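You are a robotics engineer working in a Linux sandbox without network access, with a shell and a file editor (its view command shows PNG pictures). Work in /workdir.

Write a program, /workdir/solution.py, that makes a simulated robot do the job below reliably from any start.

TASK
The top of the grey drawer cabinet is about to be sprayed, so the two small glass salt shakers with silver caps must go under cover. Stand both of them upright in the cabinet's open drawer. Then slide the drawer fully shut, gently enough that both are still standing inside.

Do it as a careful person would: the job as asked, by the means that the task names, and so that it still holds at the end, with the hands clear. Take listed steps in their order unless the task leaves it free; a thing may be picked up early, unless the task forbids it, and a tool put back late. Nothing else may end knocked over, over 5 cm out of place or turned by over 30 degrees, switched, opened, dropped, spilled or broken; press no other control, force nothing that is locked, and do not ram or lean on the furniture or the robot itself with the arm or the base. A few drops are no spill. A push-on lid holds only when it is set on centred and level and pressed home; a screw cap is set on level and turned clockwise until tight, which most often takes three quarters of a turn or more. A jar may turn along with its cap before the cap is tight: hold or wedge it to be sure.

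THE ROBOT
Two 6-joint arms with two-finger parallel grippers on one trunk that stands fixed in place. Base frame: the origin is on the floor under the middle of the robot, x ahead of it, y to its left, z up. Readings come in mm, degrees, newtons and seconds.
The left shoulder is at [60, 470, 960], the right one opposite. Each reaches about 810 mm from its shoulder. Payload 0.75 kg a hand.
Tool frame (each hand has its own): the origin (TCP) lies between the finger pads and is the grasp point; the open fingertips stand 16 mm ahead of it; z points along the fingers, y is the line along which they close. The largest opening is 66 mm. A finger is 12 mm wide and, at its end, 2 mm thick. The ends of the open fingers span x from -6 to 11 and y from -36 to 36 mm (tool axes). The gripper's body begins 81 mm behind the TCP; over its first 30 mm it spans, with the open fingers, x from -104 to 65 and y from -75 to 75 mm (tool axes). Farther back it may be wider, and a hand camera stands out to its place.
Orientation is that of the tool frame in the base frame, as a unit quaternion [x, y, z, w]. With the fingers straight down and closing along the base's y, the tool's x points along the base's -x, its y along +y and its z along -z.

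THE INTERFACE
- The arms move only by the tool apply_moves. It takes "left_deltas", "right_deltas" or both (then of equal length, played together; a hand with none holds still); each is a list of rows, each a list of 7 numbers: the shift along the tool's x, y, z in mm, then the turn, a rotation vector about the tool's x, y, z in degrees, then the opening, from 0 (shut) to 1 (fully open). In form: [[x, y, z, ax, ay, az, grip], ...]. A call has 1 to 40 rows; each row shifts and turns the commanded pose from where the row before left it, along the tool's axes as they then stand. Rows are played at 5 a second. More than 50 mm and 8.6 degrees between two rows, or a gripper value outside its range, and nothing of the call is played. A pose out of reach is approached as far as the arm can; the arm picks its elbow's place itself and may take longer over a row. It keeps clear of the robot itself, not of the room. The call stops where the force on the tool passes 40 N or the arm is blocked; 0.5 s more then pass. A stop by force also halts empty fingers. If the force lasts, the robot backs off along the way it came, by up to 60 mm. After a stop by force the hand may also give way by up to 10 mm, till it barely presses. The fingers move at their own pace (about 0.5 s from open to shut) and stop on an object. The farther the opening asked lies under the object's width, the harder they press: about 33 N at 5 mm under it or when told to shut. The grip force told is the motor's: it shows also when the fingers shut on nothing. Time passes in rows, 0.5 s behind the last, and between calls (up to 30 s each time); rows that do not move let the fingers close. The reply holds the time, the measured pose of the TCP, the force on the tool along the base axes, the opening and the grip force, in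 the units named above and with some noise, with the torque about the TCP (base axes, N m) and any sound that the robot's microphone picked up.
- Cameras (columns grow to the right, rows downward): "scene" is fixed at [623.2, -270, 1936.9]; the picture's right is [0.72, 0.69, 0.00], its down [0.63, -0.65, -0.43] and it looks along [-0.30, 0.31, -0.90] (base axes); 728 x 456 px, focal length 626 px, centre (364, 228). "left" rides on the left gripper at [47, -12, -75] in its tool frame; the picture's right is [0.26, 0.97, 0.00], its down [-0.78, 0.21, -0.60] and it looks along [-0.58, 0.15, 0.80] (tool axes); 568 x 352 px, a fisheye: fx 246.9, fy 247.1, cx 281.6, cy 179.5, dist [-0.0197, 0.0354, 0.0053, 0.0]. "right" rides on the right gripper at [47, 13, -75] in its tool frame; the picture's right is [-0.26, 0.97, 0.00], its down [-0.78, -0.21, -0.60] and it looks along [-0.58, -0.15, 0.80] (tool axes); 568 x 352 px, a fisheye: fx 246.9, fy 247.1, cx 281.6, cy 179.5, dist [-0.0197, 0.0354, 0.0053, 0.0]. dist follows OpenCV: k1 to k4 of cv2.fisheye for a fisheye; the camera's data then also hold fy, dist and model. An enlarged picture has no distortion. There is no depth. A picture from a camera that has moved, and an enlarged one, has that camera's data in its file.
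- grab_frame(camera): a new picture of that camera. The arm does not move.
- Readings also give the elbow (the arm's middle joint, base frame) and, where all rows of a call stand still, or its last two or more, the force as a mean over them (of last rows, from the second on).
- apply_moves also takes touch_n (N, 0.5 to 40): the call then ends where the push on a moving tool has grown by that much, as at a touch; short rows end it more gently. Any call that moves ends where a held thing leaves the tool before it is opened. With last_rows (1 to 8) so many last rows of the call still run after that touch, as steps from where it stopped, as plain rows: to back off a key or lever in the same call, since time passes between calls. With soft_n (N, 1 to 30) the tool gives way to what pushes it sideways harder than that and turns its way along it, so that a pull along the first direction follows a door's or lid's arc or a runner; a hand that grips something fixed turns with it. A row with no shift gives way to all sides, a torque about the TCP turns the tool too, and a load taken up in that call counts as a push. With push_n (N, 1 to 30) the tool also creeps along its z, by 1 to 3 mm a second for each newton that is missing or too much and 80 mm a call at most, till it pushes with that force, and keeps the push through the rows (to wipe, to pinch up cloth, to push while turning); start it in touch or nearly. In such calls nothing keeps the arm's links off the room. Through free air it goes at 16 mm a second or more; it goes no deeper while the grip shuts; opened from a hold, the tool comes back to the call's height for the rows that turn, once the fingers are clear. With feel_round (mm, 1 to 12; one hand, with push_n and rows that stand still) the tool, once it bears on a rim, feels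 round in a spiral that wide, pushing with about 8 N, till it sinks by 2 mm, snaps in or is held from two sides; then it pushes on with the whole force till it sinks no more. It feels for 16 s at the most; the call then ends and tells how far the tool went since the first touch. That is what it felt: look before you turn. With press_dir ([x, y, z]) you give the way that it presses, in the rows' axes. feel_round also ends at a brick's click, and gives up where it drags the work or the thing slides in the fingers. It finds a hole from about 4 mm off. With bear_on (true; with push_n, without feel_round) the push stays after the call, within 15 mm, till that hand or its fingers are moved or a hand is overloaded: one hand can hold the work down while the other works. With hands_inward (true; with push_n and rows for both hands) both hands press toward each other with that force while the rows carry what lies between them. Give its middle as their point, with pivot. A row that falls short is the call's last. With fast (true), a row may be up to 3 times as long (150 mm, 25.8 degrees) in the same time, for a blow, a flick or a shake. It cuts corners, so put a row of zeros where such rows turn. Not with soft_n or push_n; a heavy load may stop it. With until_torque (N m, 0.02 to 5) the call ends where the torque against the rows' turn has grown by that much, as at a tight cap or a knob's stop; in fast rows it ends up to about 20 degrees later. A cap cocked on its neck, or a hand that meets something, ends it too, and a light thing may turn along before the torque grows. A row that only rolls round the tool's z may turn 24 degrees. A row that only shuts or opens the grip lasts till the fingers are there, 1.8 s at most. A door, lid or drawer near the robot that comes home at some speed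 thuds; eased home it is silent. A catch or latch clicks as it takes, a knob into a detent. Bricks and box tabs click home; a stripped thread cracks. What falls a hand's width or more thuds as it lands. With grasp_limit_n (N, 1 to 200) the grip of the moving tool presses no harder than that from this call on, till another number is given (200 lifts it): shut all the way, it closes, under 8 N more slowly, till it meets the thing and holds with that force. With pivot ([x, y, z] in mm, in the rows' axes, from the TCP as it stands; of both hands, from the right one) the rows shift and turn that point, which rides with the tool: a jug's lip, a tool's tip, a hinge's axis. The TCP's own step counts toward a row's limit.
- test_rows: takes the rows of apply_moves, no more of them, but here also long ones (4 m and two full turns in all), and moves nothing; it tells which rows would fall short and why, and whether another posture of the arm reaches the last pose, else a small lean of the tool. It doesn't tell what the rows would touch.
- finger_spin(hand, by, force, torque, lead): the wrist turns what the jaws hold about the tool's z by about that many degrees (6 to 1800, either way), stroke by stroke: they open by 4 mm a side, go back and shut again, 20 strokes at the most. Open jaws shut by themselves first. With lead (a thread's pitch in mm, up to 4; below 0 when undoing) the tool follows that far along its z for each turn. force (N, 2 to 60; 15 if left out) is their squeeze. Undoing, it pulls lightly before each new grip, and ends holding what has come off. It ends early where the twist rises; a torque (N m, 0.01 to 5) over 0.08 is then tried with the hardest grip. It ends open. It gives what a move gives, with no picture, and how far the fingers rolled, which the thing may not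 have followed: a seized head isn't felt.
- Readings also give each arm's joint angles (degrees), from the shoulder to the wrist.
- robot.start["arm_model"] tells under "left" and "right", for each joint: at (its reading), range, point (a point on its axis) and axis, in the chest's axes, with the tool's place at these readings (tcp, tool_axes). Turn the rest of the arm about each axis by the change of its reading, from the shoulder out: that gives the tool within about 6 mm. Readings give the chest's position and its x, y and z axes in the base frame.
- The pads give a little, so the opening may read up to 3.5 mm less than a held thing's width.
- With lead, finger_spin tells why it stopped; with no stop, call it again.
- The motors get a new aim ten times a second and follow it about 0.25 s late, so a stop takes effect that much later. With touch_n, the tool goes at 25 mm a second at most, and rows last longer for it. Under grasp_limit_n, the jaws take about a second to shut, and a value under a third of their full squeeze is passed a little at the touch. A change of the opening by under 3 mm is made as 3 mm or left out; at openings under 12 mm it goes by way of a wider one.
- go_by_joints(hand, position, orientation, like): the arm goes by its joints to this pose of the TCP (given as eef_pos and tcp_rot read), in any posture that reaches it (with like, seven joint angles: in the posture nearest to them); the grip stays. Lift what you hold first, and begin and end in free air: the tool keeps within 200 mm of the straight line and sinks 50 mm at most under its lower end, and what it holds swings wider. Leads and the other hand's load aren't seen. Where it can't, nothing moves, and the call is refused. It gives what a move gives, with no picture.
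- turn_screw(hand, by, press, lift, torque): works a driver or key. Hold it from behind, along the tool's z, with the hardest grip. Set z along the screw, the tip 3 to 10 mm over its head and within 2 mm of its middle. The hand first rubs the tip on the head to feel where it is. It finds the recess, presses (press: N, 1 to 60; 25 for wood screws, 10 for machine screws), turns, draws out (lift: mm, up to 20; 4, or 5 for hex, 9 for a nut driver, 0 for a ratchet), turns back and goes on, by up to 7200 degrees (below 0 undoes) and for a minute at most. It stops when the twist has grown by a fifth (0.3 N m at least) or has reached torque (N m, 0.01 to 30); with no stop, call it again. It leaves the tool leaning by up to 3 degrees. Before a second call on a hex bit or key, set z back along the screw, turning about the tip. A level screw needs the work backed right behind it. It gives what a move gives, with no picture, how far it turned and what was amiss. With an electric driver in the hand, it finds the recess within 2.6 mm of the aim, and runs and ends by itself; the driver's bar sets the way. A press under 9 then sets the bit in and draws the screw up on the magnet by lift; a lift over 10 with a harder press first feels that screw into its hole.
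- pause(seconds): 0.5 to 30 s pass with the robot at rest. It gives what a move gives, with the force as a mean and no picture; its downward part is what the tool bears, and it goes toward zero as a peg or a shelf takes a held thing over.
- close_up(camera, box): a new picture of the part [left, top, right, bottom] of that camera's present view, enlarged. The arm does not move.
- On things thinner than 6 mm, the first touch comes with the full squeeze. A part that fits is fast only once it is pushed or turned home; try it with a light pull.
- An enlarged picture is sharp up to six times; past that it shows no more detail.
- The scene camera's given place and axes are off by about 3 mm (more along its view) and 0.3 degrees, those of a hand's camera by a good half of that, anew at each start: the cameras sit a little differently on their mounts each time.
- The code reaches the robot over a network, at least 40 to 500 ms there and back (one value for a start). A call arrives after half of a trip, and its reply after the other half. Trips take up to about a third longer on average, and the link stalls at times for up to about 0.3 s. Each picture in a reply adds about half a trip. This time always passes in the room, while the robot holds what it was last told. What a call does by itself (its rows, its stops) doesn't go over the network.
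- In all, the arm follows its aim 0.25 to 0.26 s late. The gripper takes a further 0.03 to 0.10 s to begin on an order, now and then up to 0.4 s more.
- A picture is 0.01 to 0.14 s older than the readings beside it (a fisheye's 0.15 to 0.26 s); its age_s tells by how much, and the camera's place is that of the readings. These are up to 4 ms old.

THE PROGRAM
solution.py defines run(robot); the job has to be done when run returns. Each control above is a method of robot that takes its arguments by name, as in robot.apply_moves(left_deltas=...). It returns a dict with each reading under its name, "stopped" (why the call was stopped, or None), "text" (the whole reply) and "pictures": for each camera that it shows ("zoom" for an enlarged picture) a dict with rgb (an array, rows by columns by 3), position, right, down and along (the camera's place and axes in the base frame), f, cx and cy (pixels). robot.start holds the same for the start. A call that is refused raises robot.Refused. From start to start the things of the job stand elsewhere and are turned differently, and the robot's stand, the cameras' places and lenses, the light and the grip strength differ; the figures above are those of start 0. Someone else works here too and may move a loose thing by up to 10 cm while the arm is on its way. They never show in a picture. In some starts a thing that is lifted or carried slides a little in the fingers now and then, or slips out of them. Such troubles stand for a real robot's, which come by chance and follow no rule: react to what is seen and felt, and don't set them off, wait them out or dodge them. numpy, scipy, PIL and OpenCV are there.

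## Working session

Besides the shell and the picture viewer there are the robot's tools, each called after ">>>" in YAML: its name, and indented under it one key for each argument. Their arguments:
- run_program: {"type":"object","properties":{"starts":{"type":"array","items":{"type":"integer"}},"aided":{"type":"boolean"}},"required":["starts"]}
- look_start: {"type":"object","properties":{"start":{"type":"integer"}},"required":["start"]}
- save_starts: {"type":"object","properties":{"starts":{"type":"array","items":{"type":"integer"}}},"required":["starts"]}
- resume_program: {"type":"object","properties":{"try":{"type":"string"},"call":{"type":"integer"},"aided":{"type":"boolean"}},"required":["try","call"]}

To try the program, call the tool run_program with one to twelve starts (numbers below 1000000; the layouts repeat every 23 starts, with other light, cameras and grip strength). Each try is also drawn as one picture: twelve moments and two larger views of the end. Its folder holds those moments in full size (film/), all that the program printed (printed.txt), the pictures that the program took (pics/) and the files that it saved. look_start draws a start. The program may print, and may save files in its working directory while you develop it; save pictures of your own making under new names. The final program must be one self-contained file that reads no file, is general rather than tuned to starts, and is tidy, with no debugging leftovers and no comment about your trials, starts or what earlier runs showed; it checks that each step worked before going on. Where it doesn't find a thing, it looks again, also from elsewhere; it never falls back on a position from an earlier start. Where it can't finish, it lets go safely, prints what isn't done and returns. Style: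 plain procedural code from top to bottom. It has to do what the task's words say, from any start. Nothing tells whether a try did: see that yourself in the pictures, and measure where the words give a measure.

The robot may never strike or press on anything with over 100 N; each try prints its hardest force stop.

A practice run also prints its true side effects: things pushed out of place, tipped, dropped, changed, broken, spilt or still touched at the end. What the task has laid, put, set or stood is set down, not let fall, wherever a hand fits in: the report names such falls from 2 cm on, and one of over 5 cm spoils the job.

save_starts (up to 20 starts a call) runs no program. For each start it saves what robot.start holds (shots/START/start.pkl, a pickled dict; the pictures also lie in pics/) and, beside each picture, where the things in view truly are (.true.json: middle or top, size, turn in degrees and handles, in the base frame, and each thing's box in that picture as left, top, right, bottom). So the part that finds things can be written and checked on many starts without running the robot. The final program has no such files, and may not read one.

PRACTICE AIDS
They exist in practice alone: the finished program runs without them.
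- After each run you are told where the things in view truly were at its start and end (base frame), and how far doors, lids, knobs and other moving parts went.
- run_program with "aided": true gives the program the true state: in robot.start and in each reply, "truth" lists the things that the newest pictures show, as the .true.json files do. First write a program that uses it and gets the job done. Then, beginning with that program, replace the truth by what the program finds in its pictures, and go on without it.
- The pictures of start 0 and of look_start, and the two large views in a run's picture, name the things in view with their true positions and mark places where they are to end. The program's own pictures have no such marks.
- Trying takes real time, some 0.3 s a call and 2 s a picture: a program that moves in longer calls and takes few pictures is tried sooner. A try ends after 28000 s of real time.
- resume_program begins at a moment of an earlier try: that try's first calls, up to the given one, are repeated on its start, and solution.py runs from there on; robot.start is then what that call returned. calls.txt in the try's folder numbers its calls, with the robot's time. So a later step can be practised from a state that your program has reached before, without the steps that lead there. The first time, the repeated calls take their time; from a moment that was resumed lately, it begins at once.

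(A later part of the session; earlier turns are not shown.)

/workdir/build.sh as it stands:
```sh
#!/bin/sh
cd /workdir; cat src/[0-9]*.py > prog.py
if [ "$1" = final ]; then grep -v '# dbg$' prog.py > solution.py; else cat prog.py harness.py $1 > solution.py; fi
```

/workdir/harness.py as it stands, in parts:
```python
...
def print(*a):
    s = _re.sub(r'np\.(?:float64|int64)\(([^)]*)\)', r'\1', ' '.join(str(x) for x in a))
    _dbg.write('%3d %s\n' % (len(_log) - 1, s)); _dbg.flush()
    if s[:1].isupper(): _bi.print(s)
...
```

```bash
cd /workdir && python an.py 017 2>&1 | cut -c1-200; grep -h "stood at" runs/017*/dbg.txt; cat > t25.py <<'E'
import sys,glob,pickle,numpy as np
for f in sorted(glob.glob(f'runs/{sys.argv[1]}_start*/log.pkl')):
    L=pickle.load(open(f,'rb')); Q=[]
    for l in L:
        if l[0]=='apply_moves':
            h=l[4]['arm']['hand']; Q.append([*np.array(l[2][h+'_joint angles'])[[3,4,5,6]],np.linalg.norm(l[2][h+'_contact_force'])])
    Q=np.array(Q); print(f[5:-8],'elbow min %.0f twist max %.0f pitch %.0f..%.0f roll max %.0f F %.0f'%(Q[:,0].min(),abs(Q[:,1]).max(),Q[:,2].min(),Q[:,2].max(),abs(Q[:,3]).max(),Q[:,4].max()))
E
python t25.py 017
```

```text
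== 1
    15 job left 35 (19, 23, 24, 50, 35, '') [  22. -157.] [-52.  35.] 40 45.0
   47 held z 839 err [-5.1 -4.1 -2.7] tilt 1
   55 held z 800 err [-4.2 -3.  -1.1] tilt 0
    65 FORCED tilt 60 7.571284540883425 True
    65 job left 60 (10, 4, 15, 50, -25, 'R') [218.  73.] [-52. -25.] 0 45.0
   102 MOVED to [ 30. -28.] in stow_both/survey/measure_drawer hand dist 550 [array([  21., -157.]), array([218.,  73.])]
   106 job left 20 (22, 18, 19, 50, -45, '') [ 30. -28.] [-101.  -45.] -90 45.0
   138 held z 840 err [-3.7  1.5  1.2] tilt 0
   147 held z 800 err [-3.6  1.1  0.8] tilt 1
   end [(array([-55.,  32., 800.]), 0), (array([-103.,  -46.,  800.]), 0)]
== 3
    15 job left 25 (22, 19, 25, 50, 35, '') [54. 46.] [-62.  35.] 40 45.0
   50 held z 844 err [-5.8 -2.8  2.8] tilt 2
   61 held z 801 err [-5.8 -3.6  3.1] tilt 2
    71 FORCED tilt 65 6.955231628538052 True
    71 job left 65 (9, 0, 14, 50, -45, 'R') [173.   4.] [-81. -45.] -90 45.0
   106 MOVED to [ 34. -39.] in stow_both/survey/measure_drawer hand dist 438 [array([55., 45.]), array([174.,   3.])]
   110 job left 20 (20, 19, 16, 50, -45, '') [ 33. -38.] [-101.  -45.] -90 45.0
   114 MOVED to [  50. -114.] in stow_both/approach/hand_sees/hand_close_up hand dist 109 [array([55., 45.]), array([174.,   3.]), array([ 34., -39.])]
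   122 job left 30 (15, 14, 14, 50, -45, '') [  49. -113.] [-91. -45.] -90 45.0
   153 held z 843 err [-1.3  1.2  2.4] tilt 1
   163 held z 800 err [-1.8  2.1  2.8] tilt 0
   end [(array([-64.,  31., 800.]), 0), (array([-92., -44., 800.]), 0)]
== 4
    15 job right 25 (22, 19, 21, 50, -35, '') [ 60. -89.] [-62. -35.] -40 45.0
   51 held z 841 err [-2.4  1.8  1. ] tilt 0
   61 held z 800 err [-3.4  2.6  1.4] tilt 0
    71 FORCED tilt 65 6.963406939311906 True
    71 job right 65 (9, 0, 14, 50, 45, 'R') [201. -84.] [-82.  45.] 90 45.0
   105 MOVED to [33. 41.] in stow_both/survey/measure_drawer hand dist 447 [array([ 60., -89.]), array([201., -84.])]
   109 job right 25 (20, 18, 14, 50, 45, '') [33. 42.] [-102.   45.] 90 45.0
   148 slid [11.3  1.5 -3.2  0.9] 853.0
   148 held z 837 err [-0.1 -8.9 -4.8] tilt 4
   158 held z 801 err [-0.7  0.2  1.3] tilt 4
   end [(array([-65., -32., 800.]), 0), (array([-98.,  50., 800.]), 0)]
== 13
    15 job left 30 (22, 21, 25, 50, 35, '') [  34. -210.] [-52.  35.] 40 45.0
   60 held z 844 err [-4.1 -5.6  4.3] tilt 0
   71 held z 800 err [-4.1 -5.8  4.4] tilt 1
    81 FORCED tilt 60 7.324052739795784 True
    81 job left 60 (8, 3, 13, 50, -25, 'R') [171. -20.] [-52. -25.] 0 45.0
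    89   there False
    97 job left 30 (19, 14, 22, 50, -45, '') [171. -20.] [-91. -45.] -90 45.0
   114 held z 937 err [-7.4 -8.9  8.1] tilt 0
   131 held z 844 err [-5.9 -0.6  1.7] tilt 1
   140 held z 800 err [-6.6  0.2  1.5] tilt 1
   end [(array([-54.,  29., 800.]), 0), (array([-96., -48., 800.]), 0)]
 54   stood at [ 1.3 -0.   0.6] True
 97   stood at [ 1.6 -0.9  2.4] True
146   stood at [ 2.2 -2.4 -1.3] True
 70   stood at [ 2.2 -0.2 -4.9] True
139   stood at [ 1.2 -3.6 -2. ] True
 60   stood at [ 2.7 -0.6 -2.6] True
101   stood at [2.3 0.3 1.7] True
162   stood at [ 0.9 -1.4 -3.3] True
 60   stood at [-0.4  0.2 -1.9] True
100   stood at [-0.2  1.5  2.5] True
157   stood at [ 3.9  4.4 -0.8] True
017_start1 elbow min 50 twist max 79 pitch 31..98 roll max 122 F 28
017_start13 elbow min 57 twist max 59 pitch 30..98 roll max 135 F 27
017_start3 elbow min 53 twist max 89 pitch 31..98 roll max 130 F 33
017_start4 elbow min 52 twist max 87 pitch 29..98 roll max 122 F 27
```

```bash
cd /workdir && ./build.sh
```

```text
(no output)
```

>>> run_program:
  starts: [40,41,42,43,44,45,46,47,48,49,50,51]
  aided: true

```text
start 40: the program ran to its end; ended at 253 s after 139 calls; force stops 0; side effects: none; picture: runs/018_start40/film.png
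truly, at the start (base frame, mm): salt shaker middle [479.0, -346.0, 936.0], turned -21.0 degrees; tart tins drawer inside top [412.0, -200.0, 764.0], turned -135.0 degrees; salt shaker middle [619.0, -318.0, 936.0], turned 38.0 degrees; tart tins drawer middle [374.0, -161.0, 796.0], slid to 200.0 (shut 0.0, open 228.0); descaler spray trigger middle [404.0, -643.0, 1102.0], turned to -0.0 degrees (shut 0.0, open 24.0); descaler spray bottle middle [432.0, -615.0, 1028.0], turned 45.0 degrees; sponge middle [431.0, -474.0, 916.0]; dariole molds drawer middle [360.0, -458.0, 796.0], slid to 0.0 (shut 0.0, open 228.0)
truly, at the end (base frame, mm): tart tins drawer middle [515.0, -303.0, 796.0], slid to -0.0 (shut 0.0, open 228.0); descaler spray trigger middle [404.0, -643.0, 1102.0], turned to -0.0 degrees (shut 0.0, open 24.0); descaler spray bottle middle [432.0, -615.0, 1028.0], turned 45.0 degrees; sponge middle [431.0, -474.0, 916.0]; dariole molds drawer middle [360.0, -458.0, 796.0], slid to 0.0 (shut 0.0, open 228.0)
truly, parts that move: tart tins drawer slides from 0 (shut) to 228 (open) mm: 200 at the start, -0 to 200 on the way, -0 at the end; descaler spray trigger turns from 0 (shut) to 24 (open) degrees: -0 at the start, -0 to -0 on the way, -0 at the end; dariole molds drawer slides from 0 (shut) to 228 (open) mm: 0 at the start, 0 to 0 on the way, 0 at the end; egg cups drawer slides from 0 (shut) to 228 (open) mm: 0 at the start, 0 to 0 on the way, 0 at the end; napkin rings drawer slides from 0 (shut) to 228 (open) mm: 0 at the start, 0 to 0 on the way, 0 at the end; nozzles drawer slides from 0 (shut) to 228 (open) mm: 0 at the start, 0 to 0 on the way, 0 at the end; pourers drawer slides from 0 (shut) to 228 (open) mm: 0 at the start, 0 to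 0 on the way, 0 at the end; measuring cups drawer slides from 0 (shut) to 228 (open) mm: 0 at the start, 0 to 0 on the way, 0 at the end
Done: both shakers stand in the drawer and it is shut.

start 41: the program ran to its end; ended at 247 s after 148 calls; force stops 0; side effects: none; picture: runs/018_start41/film.png
truly, at the start (base frame, mm): salt shaker middle [469.0, -245.0, 936.0], turned -99.0 degrees; tart tins drawer inside top [412.0, -200.0, 764.0], turned -135.0 degrees; salt shaker middle [473.0, -374.0, 936.0], turned -6.0 degrees; tart tins drawer middle [374.0, -161.0, 796.0], slid to 200.0 (shut 0.0, open 228.0); sponge middle [431.0, -474.0, 916.0]; descaler spray trigger middle [404.0, -643.0, 1102.0], turned to -0.0 degrees (shut 0.0, open 24.0); descaler spray bottle middle [432.0, -615.0, 1028.0], turned 45.0 degrees; dariole molds drawer middle [360.0, -458.0, 796.0], slid to 0.0 (shut 0.0, open 228.0)
truly, at the end (base frame, mm): tart tins drawer middle [515.0, -303.0, 796.0], slid to -0.0 (shut 0.0, open 228.0); descaler spray trigger middle [404.0, -643.0, 1102.0], turned to -0.0 degrees (shut 0.0, open 24.0); descaler spray bottle middle [432.0, -615.0, 1028.0], turned 45.0 degrees; sponge middle [431.0, -474.0, 916.0]; dariole molds drawer middle [360.0, -458.0, 796.0], slid to 0.0 (shut 0.0, open 228.0)
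truly, parts that move: tart tins drawer slides from 0 (shut) to 228 (open) mm: 200 at the start, -0 to 200 on the way, -0 at the end; descaler spray trigger turns from 0 (shut) to 24 (open) degrees: -0 at the start, -0 to -0 on the way, -0 at the end; dariole molds drawer slides from 0 (shut) to 228 (open) mm: 0 at the start, 0 to 0 on the way, 0 at the end; napkin rings drawer slides from 0 (shut) to 228 (open) mm: 0 at the start, 0 to 0 on the way, 0 at the end; egg cups drawer slides from 0 (shut) to 228 (open) mm: 0 at the start, 0 to 0 on the way, 0 at the end; nozzles drawer slides from 0 (shut) to 228 (open) mm: 0 at the start, 0 to 0 on the way, 0 at the end; pourers drawer slides from 0 (shut) to 228 (open) mm: 0 at the start, 0 to 0 on the way, 0 at the end; measuring cups drawer slides from 0 (shut) to 228 (open) mm: 0 at the start, 0 to 0 on the way, 0 at the end
Done: both shakers stand in the drawer and it is shut.

start 42: the program ran to its end; ended at 307 s after 166 calls; force stops 0; side effects: none; picture: runs/018_start42/film.png
truly, at the start (base frame, mm): salt shaker middle [510.0, 157.0, 936.0], turned 116.0 degrees; tart tins drawer inside top [432.0, 250.0, 764.0], turned -90.0 degrees; salt shaker middle [568.0, 231.0, 936.0], turned -72.0 degrees; tart tins drawer middle [378.0, 250.0, 796.0], slid to 200.0 (shut 0.0, open 228.0); tart tin middle [619.0, 447.0, 910.0], turned -91.0 degrees
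truly, at the end (base frame, mm): salt shaker middle [581.0, 246.0, 800.0], turned -168.0 degrees; salt shaker middle [618.0, 285.0, 800.0], turned -6.0 degrees; tart tins drawer middle [578.0, 250.0, 796.0], slid to -0.0 (shut 0.0, open 228.0); tart tin middle [619.0, 447.0, 910.0], turned -91.0 degrees
truly, parts that move: tart tins drawer slides from 0 (shut) to 228 (open) mm: 200 at the start, -0 to 200 on the way, -0 at the end; nozzles drawer slides from 0 (shut) to 228 (open) mm: 0 at the start, 0 to 0 on the way, 0 at the end; napkin rings drawer slides from 0 (shut) to 228 (open) mm: 0 at the start, 0 to 0 on the way, 0 at the end; dariole molds drawer slides from 0 (shut) to 228 (open) mm: 0 at the start, 0 to 0 on the way, 0 at the end; pourers drawer slides from 0 (shut) to 228 (open) mm: 0 at the start, 0 to 0 on the way, 0 at the end; egg cups drawer slides from 0 (shut) to 228 (open) mm: 0 at the start, 0 to 0 on the way, 0 at the end; measuring cups drawer slides from 0 (shut) to 228 (open) mm: 0 at the start, 0 to 0 on the way, 0 at the end; creamers drawer slides from 0 (shut) to 228 (open) mm: 0 at the start, 0 to 0 on the way, 0 at the end
Done: both shakers stand in the drawer and it is shut.

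start 43: the program ran to its end; ended at 251 s after 152 calls; force stops 0; side effects: none; picture: runs/018_start43/film.png
truly, at the start (base frame, mm): salt shaker middle [499.0, -261.0, 936.0], turned 33.0 degrees; tart tins drawer inside top [412.0, -200.0, 764.0], turned -135.0 degrees; salt shaker middle [610.0, -235.0, 936.0], turned 104.0 degrees; tart tins drawer middle [374.0, -161.0, 796.0], slid to 200.0 (shut 0.0, open 228.0); sponge middle [431.0, -474.0, 916.0]; descaler spray trigger middle [404.0, -643.0, 1102.0], turned to -0.0 degrees (shut 0.0, open 24.0); descaler spray bottle middle [432.0, -615.0, 1028.0], turned 45.0 degrees; dariole mold middle [373.0, -411.0, 791.0], turned -19.0 degrees; dariole molds drawer middle [360.0, -458.0, 796.0], slid to 0.0 (shut 0.0, open 228.0); dariole mold middle [310.0, -470.0, 791.0], turned -120.0 degrees
truly, at the end (base frame, mm): salt shaker middle [503.0, -314.0, 800.0], turned 21.0 degrees; tart tins drawer middle [515.0, -303.0, 796.0], slid to -0.0 (shut 0.0, open 228.0); descaler spray trigger middle [404.0, -643.0, 1102.0], turned to -0.0 degrees (shut 0.0, open 24.0); descaler spray bottle middle [432.0, -615.0, 1028.0], turned 45.0 degrees; sponge middle [431.0, -474.0, 916.0]; dariole mold middle [310.0, -470.0, 791.0], turned -120.0 degrees; dariole molds drawer middle [360.0, -458.0, 796.0], slid to 0.0 (shut 0.0, open 228.0); dariole mold middle [370.0, -528.0, 791.0], turned -87.0 degrees; dariole mold middle [373.0, -411.0, 791.0], turned -19.0 degrees
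truly, parts that move: tart tins drawer slides from 0 (shut) to 228 (open) mm: 200 at the start, -0 to 200 on the way, -0 at the end; descaler spray trigger turns from 0 (shut) to 24 (open) degrees: -0 at the start, -0 to -0 on the way, -0 at the end; dariole molds drawer slides from 0 (shut) to 228 (open) mm: 0 at the start, 0 to 0 on the way, 0 at the end; egg cups drawer slides from 0 (shut) to 228 (open) mm: 0 at the start, 0 to 0 on the way, 0 at the end; napkin rings drawer slides from 0 (shut) to 228 (open) mm: 0 at the start, 0 to 0 on the way, 0 at the end; nozzles drawer slides from 0 (shut) to 228 (open) mm: 0 at the start, 0 to 0 on the way, 0 at the end; pourers drawer slides from 0 (shut) to 228 (open) mm: 0 at the start, 0 to 0 on the way, 0 at the end; creamers drawer slides from 0 (shut) to 228 (open) mm: 0 at the start, 0 to 0 on the way, 0 at the end
Done: both shakers stand in the drawer and it is shut.

start 44: the program ran to its end; ended at 229 s after 133 calls; force stops 0; side effects: none; picture: runs/018_start44/film.png
truly, at the start (base frame, mm): salt shaker middle [496.0, 153.0, 936.0], turned 125.0 degrees; tart tins drawer inside top [432.0, 200.0, 764.0], turned -90.0 degrees; salt shaker middle [652.0, 260.0, 936.0], turned 81.0 degrees; tart tins drawer middle [378.0, 200.0, 796.0], slid to 200.0 (shut 0.0, open 228.0); tart tin middle [619.0, 397.0, 910.0], turned -91.0 degrees; nozzles drawer middle [578.0, 419.0, 796.0], slid to 0.0 (shut 0.0, open 228.0)
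truly, at the end (base frame, mm): salt shaker middle [573.0, 156.0, 800.0], turned 71.0 degrees; salt shaker middle [612.0, 235.0, 800.0], turned 151.0 degrees; tart tins drawer middle [578.0, 200.0, 796.0], slid to -0.0 (shut 0.0, open 228.0); tart tin middle [619.0, 397.0, 910.0], turned -91.0 degrees
truly, parts that move: tart tins drawer slides from 0 (shut) to 228 (open) mm: 200 at the start, -0 to 200 on the way, -0 at the end; nozzles drawer slides from 0 (shut) to 228 (open) mm: 0 at the start, 0 to 0 on the way, 0 at the end; pourers drawer slides from 0 (shut) to 228 (open) mm: 0 at the start, 0 to 0 on the way, 0 at the end; napkin rings drawer slides from 0 (shut) to 228 (open) mm: 0 at the start, 0 to 0 on the way, 0 at the end; dariole molds drawer slides from 0 (shut) to 228 (open) mm: 0 at the start, 0 to 0 on the way, 0 at the end; descaler spray trigger turns from 0 (shut) to 24 (open) degrees: -0 at the start, -0 to -0 on the way, -0 at the end; egg cups drawer slides from 0 (shut) to 228 (open) mm: 0 at the start, 0 to 0 on the way, 0 at the end; measuring cups drawer slides from 0 (shut) to 228 (open) mm: 0 at the start, 0 to 0 on the way, 0 at the end
Done: both shakers stand in the drawer and it is shut.

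start 45: the program ran to its end; ended at 255 s after 134 calls; force stops 0; side effects: none; picture: runs/018_start45/film.png
truly, at the start (base frame, mm): salt shaker middle [512.0, -372.0, 936.0], turned 66.0 degrees; tart tins drawer inside top [412.0, -200.0, 764.0], turned -135.0 degrees; salt shaker middle [601.0, -344.0, 936.0], turned -119.0 degrees; tart tins drawer middle [374.0, -161.0, 796.0], slid to 200.0 (shut 0.0, open 228.0); sponge middle [431.0, -474.0, 916.0]; descaler spray trigger middle [404.0, -643.0, 1102.0], turned to -0.0 degrees (shut 0.0, open 24.0); descaler spray bottle middle [432.0, -615.0, 1028.0], turned 45.0 degrees; dariole molds drawer middle [360.0, -458.0, 796.0], slid to 0.0 (shut 0.0, open 228.0); dariole mold middle [310.0, -470.0, 791.0], turned -120.0 degrees; dariole mold middle [373.0, -411.0, 791.0], turned -19.0 degrees; dariole mold middle [370.0, -528.0, 791.0], turned -87.0 degrees; egg cups drawer middle [360.0, -458.0, 675.0], slid to 0.0 (shut 0.0, open 228.0)
truly, at the end (base frame, mm): salt shaker middle [558.0, -298.0, 800.0], turned 48.0 degrees; tart tins drawer middle [515.0, -303.0, 796.0], slid to -0.0 (shut 0.0, open 228.0); descaler spray trigger middle [404.0, -643.0, 1102.0], turned to -0.0 degrees (shut 0.0, open 24.0); descaler spray bottle middle [432.0, -615.0, 1028.0], turned 45.0 degrees; sponge middle [431.0, -474.0, 916.0]; dariole mold middle [310.0, -470.0, 791.0], turned -120.0 degrees; dariole molds drawer middle [360.0, -458.0, 796.0], slid to 0.0 (shut 0.0, open 228.0); dariole mold middle [370.0, -528.0, 791.0], turned -87.0 degrees; dariole mold middle [373.0, -411.0, 791.0], turned -19.0 degrees
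truly, parts that move: tart tins drawer slides from 0 (shut) to 228 (open) mm: 200 at the start, -0 to 200 on the way, -0 at the end; descaler spray trigger turns from 0 (shut) to 24 (open) degrees: -0 at the start, -0 to -0 on the way, -0 at the end; dariole molds drawer slides from 0 (shut) to 228 (open) mm: 0 at the start, 0 to 0 on the way, 0 at the end; egg cups drawer slides from 0 (shut) to 228 (open) mm: 0 at the start, 0 to 0 on the way, 0 at the end; napkin rings drawer slides from 0 (shut) to 228 (open) mm: 0 at the start, 0 to 0 on the way, 0 at the end; nozzles drawer slides from 0 (shut) to 228 (open) mm: 0 at the start, 0 to 0 on the way, 0 at the end; pourers drawer slides from 0 (shut) to 228 (open) mm: 0 at the start, 0 to 0 on the way, 0 at the end; measuring cups drawer slides from 0 (shut) to 228 (open) mm: 0 at the start, 0 to 0 on the way, 0 at the end
Done: both shakers stand in the drawer and it is shut.

start 46: the program ran to its end; ended at 333 s after 171 calls; force stops 0; side effects: none; picture: runs/018_start46/film.png
truly, at the start (base frame, mm): salt shaker middle [526.0, -72.0, 936.0], turned 65.0 degrees; tart tins drawer inside top [432.0, 100.0, 764.0], turned -90.0 degrees; salt shaker middle [545.0, 44.0, 936.0], turned -139.0 degrees; tart tins drawer middle [378.0, 100.0, 796.0], slid to 200.0 (shut 0.0, open 228.0); tart tin middle [619.0, 297.0, 910.0], turned -91.0 degrees; nozzles drawer middle [578.0, 319.0, 796.0], slid to 0.0 (shut 0.0, open 228.0); pourers drawer middle [578.0, 319.0, 675.0], slid to 0.0 (shut 0.0, open 228.0)
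truly, at the end (base frame, mm): salt shaker middle [622.0, 137.0, 800.0], turned -69.0 degrees; tart tins drawer middle [578.0, 100.0, 796.0], slid to -0.0 (shut 0.0, open 228.0)
truly, parts that move: tart tins drawer slides from 0 (shut) to 228 (open) mm: 200 at the start, -0 to 200 on the way, -0 at the end; nozzles drawer slides from 0 (shut) to 228 (open) mm: 0 at the start, 0 to 0 on the way, 0 at the end; pourers drawer slides from 0 (shut) to 228 (open) mm: 0 at the start, 0 to 0 on the way, 0 at the end; napkin rings drawer slides from 0 (shut) to 228 (open) mm: 0 at the start, 0 to 0 on the way, 0 at the end; dariole molds drawer slides from 0 (shut) to 228 (open) mm: 0 at the start, 0 to 0 on the way, 0 at the end; egg cups drawer slides from 0 (shut) to 228 (open) mm: 0 at the start, 0 to 0 on the way, 0 at the end; measuring cups drawer slides from 0 (shut) to 228 (open) mm: 0 at the start, 0 to 0 on the way, 0 at the end; creamers drawer slides from 0 (shut) to 228 (open) mm: 0 at the start, 0 to 0 on the way, 0 at the end
Done: both shakers stand in the drawer and it is shut.

start 47: the program ran to its end; ended at 264 s after 140 calls; force stops 0; side effects: none; picture: runs/018_start47/film.png
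truly, at the start (base frame, mm): salt shaker middle [494.0, -7.0, 936.0], turned -38.0 degrees; tart tins drawer inside top [432.0, 150.0, 764.0], turned -90.0 degrees; salt shaker middle [691.0, 223.0, 936.0], turned 151.0 degrees; tart tins drawer middle [378.0, 150.0, 796.0], slid to 200.0 (shut 0.0, open 228.0); tart tin middle [619.0, 347.0, 910.0], turned -91.0 degrees; nozzles drawer middle [578.0, 369.0, 796.0], slid to 0.0 (shut 0.0, open 228.0)
truly, at the end (base frame, mm): salt shaker middle [619.0, 112.0, 800.0], turned -2.0 degrees; salt shaker middle [617.0, 183.0, 800.0], turned -170.0 degrees; tart tins drawer middle [578.0, 150.0, 796.0], slid to -0.0 (shut 0.0, open 228.0)
truly, parts that move: tart tins drawer slides from 0 (shut) to 228 (open) mm: 200 at the start, -0 to 200 on the way, -0 at the end; nozzles drawer slides from 0 (shut) to 228 (open) mm: 0 at the start, 0 to 0 on the way, 0 at the end; pourers drawer slides from 0 (shut) to 228 (open) mm: 0 at the start, 0 to 0 on the way, 0 at the end; napkin rings drawer slides from 0 (shut) to 228 (open) mm: 0 at the start, 0 to 0 on the way, 0 at the end; dariole molds drawer slides from 0 (shut) to 228 (open) mm: 0 at the start, 0 to 0 on the way, 0 at the end; descaler spray trigger turns from 0 (shut) to 24 (open) degrees: -0 at the start, -0 to -0 on the way, -0 at the end; egg cups drawer slides from 0 (shut) to 228 (open) mm: 0 at the start, 0 to 0 on the way, 0 at the end; measuring cups drawer slides from 0 (shut) to 228 (open) mm: 0 at the start, 0 to 0 on the way, 0 at the end
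Done: both shakers stand in the drawer and it is shut.

start 48: the program ran to its end; ended at 286 s after 135 calls; force stops 0; side effects: none; picture: runs/018_start48/film.png
truly, at the start (base frame, mm): salt shaker middle [558.0, 180.0, 936.0], turned -103.0 degrees; tart tins drawer inside top [433.0, 200.0, 764.0], turned -90.0 degrees; salt shaker middle [640.0, 158.0, 936.0], turned 139.0 degrees; tart tins drawer middle [378.0, 200.0, 796.0], slid to 200.0 (shut 0.0, open 228.0); tart tin middle [620.0, 397.0, 910.0], turned -91.0 degrees; sponge middle [640.0, 20.0, 916.0]; dariole molds drawer middle [578.0, -19.0, 796.0], slid to 0.0 (shut 0.0, open 228.0); nozzles drawer middle [578.0, 419.0, 796.0], slid to 0.0 (shut 0.0, open 228.0)
truly, at the end (base frame, mm): salt shaker middle [616.0, 230.0, 800.0], turned -34.0 degrees; tart tins drawer inside top [633.0, 200.0, 764.0], turned -90.0 degrees; salt shaker middle [577.0, 157.0, 800.0], turned 77.0 degrees; tart tins drawer middle [578.0, 200.0, 796.0], slid to -0.0 (shut 0.0, open 228.0); tart tin middle [620.0, 397.0, 910.0], turned -91.0 degrees
truly, parts that move: tart tins drawer slides from 0 (shut) to 228 (open) mm: 200 at the start, -0 to 200 on the way, -0 at the end; dariole molds drawer slides from 0 (shut) to 228 (open) mm: 0 at the start, 0 to 0 on the way, 0 at the end; nozzles drawer slides from 0 (shut) to 228 (open) mm: 0 at the start, 0 to 0 on the way, 0 at the end; pourers drawer slides from 0 (shut) to 228 (open) mm: 0 at the start, 0 to 0 on the way, 0 at the end; napkin rings drawer slides from 0 (shut) to 228 (open) mm: 0 at the start, 0 to 0 on the way, 0 at the end; descaler spray trigger turns from 0 (shut) to 24 (open) degrees: -0 at the start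, -0 to -0 on the way, -0 at the end; egg cups drawer slides from 0 (shut) to 228 (open) mm: 0 at the start, 0 to 0 on the way, 0 at the end; measuring cups drawer slides from 0 (shut) to 228 (open) mm: 0 at the start, 0 to 0 on the way, 0 at the end
Done: both shakers stand in the drawer and it is shut.

start 49: the program ran to its end; ended at 349 s after 171 calls; force stops 0; side effects: none; picture: runs/018_start49/film.png
truly, at the start (base frame, mm): salt shaker middle [528.0, 195.0, 936.0], turned -93.0 degrees; tart tins drawer inside top [432.0, 150.0, 764.0], turned -90.0 degrees; salt shaker middle [647.0, 153.0, 936.0], turned -1.0 degrees; tart tins drawer middle [378.0, 150.0, 796.0], slid to 200.0 (shut 0.0, open 228.0); dariole mold middle [554.0, -26.0, 791.0], turned 26.0 degrees; sponge middle [640.0, -30.0, 916.0]; dariole mold middle [551.0, -113.0, 791.0], turned -75.0 degrees; dariole molds drawer middle [578.0, -69.0, 796.0], slid to 0.0 (shut 0.0, open 228.0); tart tin middle [619.0, 347.0, 910.0], turned -91.0 degrees
truly, at the end (base frame, mm): salt shaker middle [567.0, 102.0, 800.0], turned -152.0 degrees; salt shaker middle [616.0, 181.0, 800.0], turned 65.0 degrees; tart tins drawer middle [578.0, 150.0, 796.0], slid to -0.0 (shut 0.0, open 228.0)
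truly, parts that move: tart tins drawer slides from 0 (shut) to 228 (open) mm: 200 at the start, -0 to 200 on the way, -0 at the end; dariole molds drawer slides from 0 (shut) to 228 (open) mm: 0 at the start, 0 to 0 on the way, 0 at the end; nozzles drawer slides from 0 (shut) to 228 (open) mm: 0 at the start, 0 to 0 on the way, 0 at the end; pourers drawer slides from 0 (shut) to 228 (open) mm: 0 at the start, 0 to 0 on the way, 0 at the end; napkin rings drawer slides from 0 (shut) to 228 (open) mm: 0 at the start, 0 to 0 on the way, 0 at the end; egg cups drawer slides from 0 (shut) to 228 (open) mm: 0 at the start, 0 to 0 on the way, 0 at the end; measuring cups drawer slides from 0 (shut) to 228 (open) mm: 0 at the start, 0 to 0 on the way, 0 at the end; creamers drawer slides from 0 (shut) to 228 (open) mm: 0 at the start, 0 to 0 on the way, 0 at the end
Done: both shakers stand in the drawer and it is shut.

start 50: the program ran to its end; ended at 414 s after 206 calls; force stops 0; side effects: none; picture: runs/018_start50/film.png
truly, at the start (base frame, mm): salt shaker middle [533.0, -189.0, 936.0], turned 95.0 degrees; tart tins drawer inside top [432.0, -100.0, 764.0], turned -90.0 degrees; salt shaker middle [674.0, -184.0, 936.0], turned -37.0 degrees; tart tins drawer middle [378.0, -100.0, 796.0], slid to 200.0 (shut 0.0, open 228.0); sponge middle [640.0, -280.0, 916.0]; dariole molds drawer middle [578.0, -319.0, 796.0], slid to 0.0 (shut 0.0, open 228.0); tart tin middle [619.0, 97.0, 910.0], turned -91.0 degrees; nozzles drawer middle [578.0, 119.0, 796.0], slid to 0.0 (shut 0.0, open 228.0); descaler spray bottle middle [740.0, -380.0, 1028.0], turned 90.0 degrees; descaler spray trigger middle [740.0, -419.0, 1102.0], turned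 to -0.0 degrees (shut 0.0, open 24.0)
truly, at the end (base frame, mm): salt shaker middle [609.0, -133.0, 800.0], turned 25.0 degrees; tart tins drawer middle [578.0, -100.0, 796.0], slid to -0.0 (shut 0.0, open 228.0)
truly, parts that move: tart tins drawer slides from 0 (shut) to 228 (open) mm: 200 at the start, -0 to 200 on the way, -0 at the end; dariole molds drawer slides from 0 (shut) to 228 (open) mm: 0 at the start, 0 to 0 on the way, 0 at the end; nozzles drawer slides from 0 (shut) to 228 (open) mm: 0 at the start, 0 to 0 on the way, 0 at the end; descaler spray trigger turns from 0 (shut) to 24 (open) degrees: -0 at the start, -0 to -0 on the way, -0 at the end; egg cups drawer slides from 0 (shut) to 228 (open) mm: 0 at the start, 0 to 0 on the way, 0 at the end; napkin rings drawer slides from 0 (shut) to 228 (open) mm: 0 at the start, 0 to 0 on the way, 0 at the end; measuring cups drawer slides from 0 (shut) to 228 (open) mm: 0 at the start, 0 to 0 on the way, 0 at the end; pourers drawer slides from 0 (shut) to 228 (open) mm: 0 at the start, 0 to 0 on the way, 0 at the end
STOP 128 stow_both/bring_to_corner/settle/move/play/send stopped in row 13 (right hand): the held thing left the tool; the commanded pose is now the measured one
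Done: both shakers stand in the drawer and it is shut.

start 51: the program ran to its end; ended at 231 s after 138 calls; force stops 0; side effects: none; picture: runs/018_start51/film.png
truly, at the start (base frame, mm): salt shaker middle [536.0, -385.0, 936.0], turned 176.0 degrees; tart tins drawer inside top [412.0, -200.0, 764.0], turned -135.0 degrees; salt shaker middle [457.0, -296.0, 936.0], turned 125.0 degrees; tart tins drawer middle [374.0, -161.0, 796.0], slid to 200.0 (shut 0.0, open 228.0); descaler spray trigger middle [404.0, -643.0, 1102.0], turned to -0.0 degrees (shut 0.0, open 24.0); sponge middle [431.0, -474.0, 916.0]; descaler spray bottle middle [432.0, -615.0, 1028.0], turned 45.0 degrees; dariole molds drawer middle [360.0, -458.0, 796.0], slid to 0.0 (shut 0.0, open 228.0)
truly, at the end (base frame, mm): tart tins drawer middle [515.0, -303.0, 796.0], slid to -0.0 (shut 0.0, open 228.0); descaler spray trigger middle [404.0, -643.0, 1102.0], turned to -0.0 degrees (shut 0.0, open 24.0); descaler spray bottle middle [432.0, -615.0, 1028.0], turned 45.0 degrees; sponge middle [431.0, -474.0, 916.0]; dariole molds drawer middle [360.0, -458.0, 796.0], slid to 0.0 (shut 0.0, open 228.0)
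truly, parts that move: tart tins drawer slides from 0 (shut) to 228 (open) mm: 200 at the start, -0 to 200 on the way, -0 at the end; descaler spray trigger turns from 0 (shut) to 24 (open) degrees: -0 at the start, -0 to -0 on the way, -0 at the end; dariole molds drawer slides from 0 (shut) to 228 (open) mm: 0 at the start, 0 to 0 on the way, 0 at the end; egg cups drawer slides from 0 (shut) to 228 (open) mm: 0 at the start, 0 to 0 on the way, 0 at the end; napkin rings drawer slides from 0 (shut) to 228 (open) mm: 0 at the start, 0 to 0 on the way, 0 at the end; nozzles drawer slides from 0 (shut) to 228 (open) mm: 0 at the start, 0 to 0 on the way, 0 at the end; pourers drawer slides from 0 (shut) to 228 (open) mm: 0 at the start, 0 to 0 on the way, 0 at the end; measuring cups drawer slides from 0 (shut) to 228 (open) mm: 0 at the start, 0 to 0 on the way, 0 at the end
Done: both shakers stand in the drawer and it is shut.
```

```bash
cd /workdir && python an.py 018 2>&1 | grep -v "held z 8[34]" | cut -c1-170; python t25.py 018
```

```text
== 40
    16 job right 25 (22, 18, 27, 50, 35, '') [188.  64.] [-61.  35.] 40 45.0
   62 held z 800 err [-4.2 -2.2  1.1] tilt 1
    72 job right 15 (22, 15, 31, 50, -15, '') [110. -55.] [-91. -15.] 60 45.0
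   111 held z 800 err [-2.2 -1.8  2.2] tilt 0
   end [(array([-92.3, -13.4, 800. ]), 0), (array([-66.1,  35.4, 800. ]), 0)]
== 41
    16 job right 25 (20, 18, 24, 50, 35, '') [31.  8.] [-62.  35.] 40 45.0
   22 MOVED to [ 37.1 -80.6] in stow_both/approach/hand_sees/hand_close_up hand dist 65 [array([31.5,  8.5]), array([125.5, -79.9])]
    30 job right 25 (18, 18, 23, 50, 35, '') [ 37. -80.] [-62.  35.] 40 45.0
    49 slid [4.1 1.8 1.  1.1] 987.0
   69 held z 800 err [-4.  -0.2  1.8] tilt 1
    79 job right 20 (22, 16, 16, 50, -25, '') [125. -80.] [-91. -25.] -30 45.0
   116 held z 800 err [-3.1  1.3  2.8] tilt 1
   end [(array([-64.7,  36.8, 800. ]), 0), (array([-93. , -21.2, 800. ]), 0)]
== 42
    15 job left 30 (20, 21, 23, 50, 35, '') [95. -9.] [-52.  35.] 40 45.0
   21 MOVED to [146. -76.] in stow_both/approach/hand_sees/hand_close_up hand dist 68 [array([ 37., -93.]), array([ 95., -19.])]
    29 job left 30 (19, 21, 25, 46, 75, '') [146. -67.] [-52.  35.] 40 45.0
   66 held z 800 err [-5.4 -1.5 -2.3] tilt 0
    76 job left 15 (21, 22, 26, 50, -5, '') [ 37. -83.] [-91.  -5.] 40 45.0
    84   there False
    92 job left 15 (21, 22, 26, 50, -5, '') [ 37. -83.] [-91.  -5.] 40 45.0
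   121 held z 974 err [-3.5  0.  -8.3] tilt 1
   124 held z 945 err [-1.9  0.8 -7.4] tilt 1
   127 slid [0.7 8.3 0.8 1.2] 921.0
   127 held z 898 err [-3.1  1.4 -8.4] tilt 1
   138 held z 800 err [-3.3  0.6 -0.8] tilt 0
   end [(array([-92.,  -4., 800.]), 0), (array([-55.,  35., 800.]), 0)]
== 43
    16 job right 25 (19, 18, 20, 50, 115, '') [124. 115.] [-61.  35.] 40 45.0
    24   there False
    32 job right 30 (19, 18, 25, 47, 115, '') [124. 115.] [-61.  35.] 30 45.0
   73 held z 800 err [-6.7 -2.9  1.8] tilt 1
    83 job right 15 (22, 16, 32, 50, -15, '') [65. 18.] [-91. -15.] 60 45.0
   122 held z 800 err [-6.4 -2.5  2.7] tilt 0
   end [(array([-96.5, -16.3, 800. ]), 0), (array([-68.2,  34.6, 800. ]), 0)]
== 44
    15 job left 35 (20, 23, 22, 50, 75, '') [179.  59.] [-62.  35.] 50 45.0
   54 held z 800 err [-1.2 -0.2 -0.7] tilt 0
    64 job left 15 (22, 19, 22, 50, -45, '') [ 23. -47.] [-101.  -45.] -90 45.0
   105 held z 800 err [-3.   2.5  3. ] tilt 1
   end [(array([-100.,  -44.,  800.]), 0), (array([-61.,  35., 800.]), 0)]
== 45
    16 job right 25 (20, 18, 24, 50, 35, '') [151. -50.] [-62.  35.] 40 45.0
   54 held z 800 err [-6.1 -1.9  0.7] tilt 0
    64 job right 15 (19, 15, 28, 50, -15, '') [194.  33.] [-91. -15.] 50 45.0
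   104 held z 800 err [-4.7 -3.8  1.8] tilt 0
   end [(array([-69. ,  33.9, 800. ]), 0), (array([-95.8, -17. , 800. ]), 0)]
== 46
    15 job left 35 (19, 22, 21, 50, 35, '') [ 71. -56.] [-62.  35.] 40 45.0
   19 MOVED to [161. -51.] in stow_both/approach/hand_sees/hand_close_up hand dist 110 [array([  53., -172.]), array([ 72., -56.])]
    27 job left 50 (12, 20, 15, 50, 35, '') [160. -51.] [-52.  35.] 30 45.0
   72 held z 800 err [-1.7  1.6 -2.2] tilt 0
    82 job right 30 (22, 9, 7, 50, -145, '') [  52. -172.] [-111.  -25.] 90 45.0
   142 held z 800 err [-1.6 -1.8 -0.2] tilt 0
   end [(array([-111.,  -27.,  800.]), 0), (array([-51.,  37., 800.]), 0)]
== 47
    15 job left 45 (15, 22, 20, 50, 35, '') [216.  72.] [-52.  35.] 30 45.0
   55 held z 800 err [-5.6 -1.3  0.8] tilt 1
    65 job left 35 (19, 12, 20, 50, -35, '') [  19. -157.] [-52. -35.] -10 45.0
   108 held z 800 err [-4.9 -1.7 -2.8] tilt 0
   end [(array([-54., -38., 800.]), 0), (array([-56.,  33., 800.]), 0)]
== 48
    15 job left 30 (21, 21, 24, 47, 35, '') [ 84. -20.] [-52.  35.] 40 45.0
   55 held z 800 err [-6.8 -3.7  3.5] tilt 1
    65 job left 35 (15, 9, 18, 50, -45, '') [165. -42.] [-90. -45.] -90 45.0
   79 held z 937 err [-8.7 -4.7  7.3] tilt 0
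   105 held z 800 err [-7.   2.9  1.3] tilt 1
   end [(array([-57.,  30., 800.]), 0), (array([-96., -42., 800.]), 0)]
== 49
    15 job left 15 (22, 14, 14, 50, -35, '') [55. 45.] [-62. -35.] -40 45.0
   21 MOVED to [45. -7.] in stow_both/approach/hand_sees/hand_close_up hand dist 68 [array([55., 45.]), array([174.,   3.])]
    29 job left 40 (18, 23, 17, 42, 155, '') [173.   4.] [-52.  35.] 40 45.0
   73 held z 800 err [-6.9 -5.8  1.8] tilt 1
    83 job left 20 (22, 19, 19, 50, -45, '') [45. -7.] [-101.  -45.] -90 45.0
    92   there False
   100 job left 20 (22, 19, 19, 50, -45, '') [45. -7.] [-101.  -45.] -90 45.0
   140 held z 800 err [-7.2 -0.8  0.3] tilt 1
   end [(array([-106.,  -48.,  800.]), 0), (array([-57.,  31., 800.]), 0)]
== 50
    15 job right 30 (20, 21, 21, 50, -35, '') [ 60. -90.] [-62. -35.] -40 45.0
    38 slid [ 6.  18.9  3.1  0.6] 990.0
   38 held z 960 err [ -1.7   2.5 -17.1] tilt 1
    57 job right 25 (22, 19, 21, 50, -35, '') [ 61. -90.] [-62. -35.] -40 45.0
   96 held z 800 err [-4.7  0.4  0.6] tilt 0
   106 job right 40 (11, 10, 14, 50, 35, '') [201. -85.] [-52.  35.] 10 45.0
   128 STOP 128 stow_both/bring_to_corner/settle/move/play/send stopped in row 13 (right hand): the held thing left the tool; the commanded pose is now the measured one
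   132 MOVED to [89.  0.] in stow_both/survey/measure_drawer hand dist 452 [array([ 60., -89.]), array([201., -84.])]
   136 job right 30 (19, 15, 15, 50, 45, '') [88. -1.] [-92.  45.] 90 45.0
   175 held z 800 err [-1.9 -1.6  0.6] tilt 1
   end [(array([-64., -33., 800.]), 0), (array([-93.,  46., 800.]), 0)]
== 51
    16 job right 25 (19, 17, 23, 50, 35, '') [ 59. -35.] [-62.  35.] 40 45.0
   59 held z 800 err [-6.1  0.1 -0.2] tilt 0
    69 job right 15 (22, 16, 21, 50, -25, '') [177. -42.] [-92. -25.] -20 45.0
   108 held z 800 err [-5.3  0.3  0.1] tilt 1
   end [(array([-95.8, -22.6, 800. ]), 0), (array([-66.8,  37.5, 800. ]), 0)]
018_start40 elbow min 63 twist max 58 pitch 33..97 roll max 120 F 21
018_start41 elbow min 64 twist max 57 pitch 36..106 roll max 135 F 20
018_start42 elbow min 55 twist max 59 pitch 43..98 roll max 131 F 31
018_start43 elbow min 59 twist max 54 pitch 33..98 roll max 119 F 24
018_start44 elbow min 60 twist max 55 pitch 36..98 roll max 130 F 31
018_start45 elbow min 58 twist max 54 pitch 35..98 roll max 123 F 24
018_start46 elbow min 43 twist max 62 pitch 32..98 roll max 125 F 37
018_start47 elbow min 56 twist max 60 pitch 29..98 roll max 124 F 32
018_start48 elbow min 54 twist max 59 pitch 33..98 roll max 131 F 32
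018_start49 elbow min 53 twist max 47 pitch 39..98 roll max 127 F 30
018_start50 elbow min 52 twist max 49 pitch 32..98 roll max 123 F 32
018_start51 elbow min 71 twist max 58 pitch 35..98 roll max 124 F 18
```

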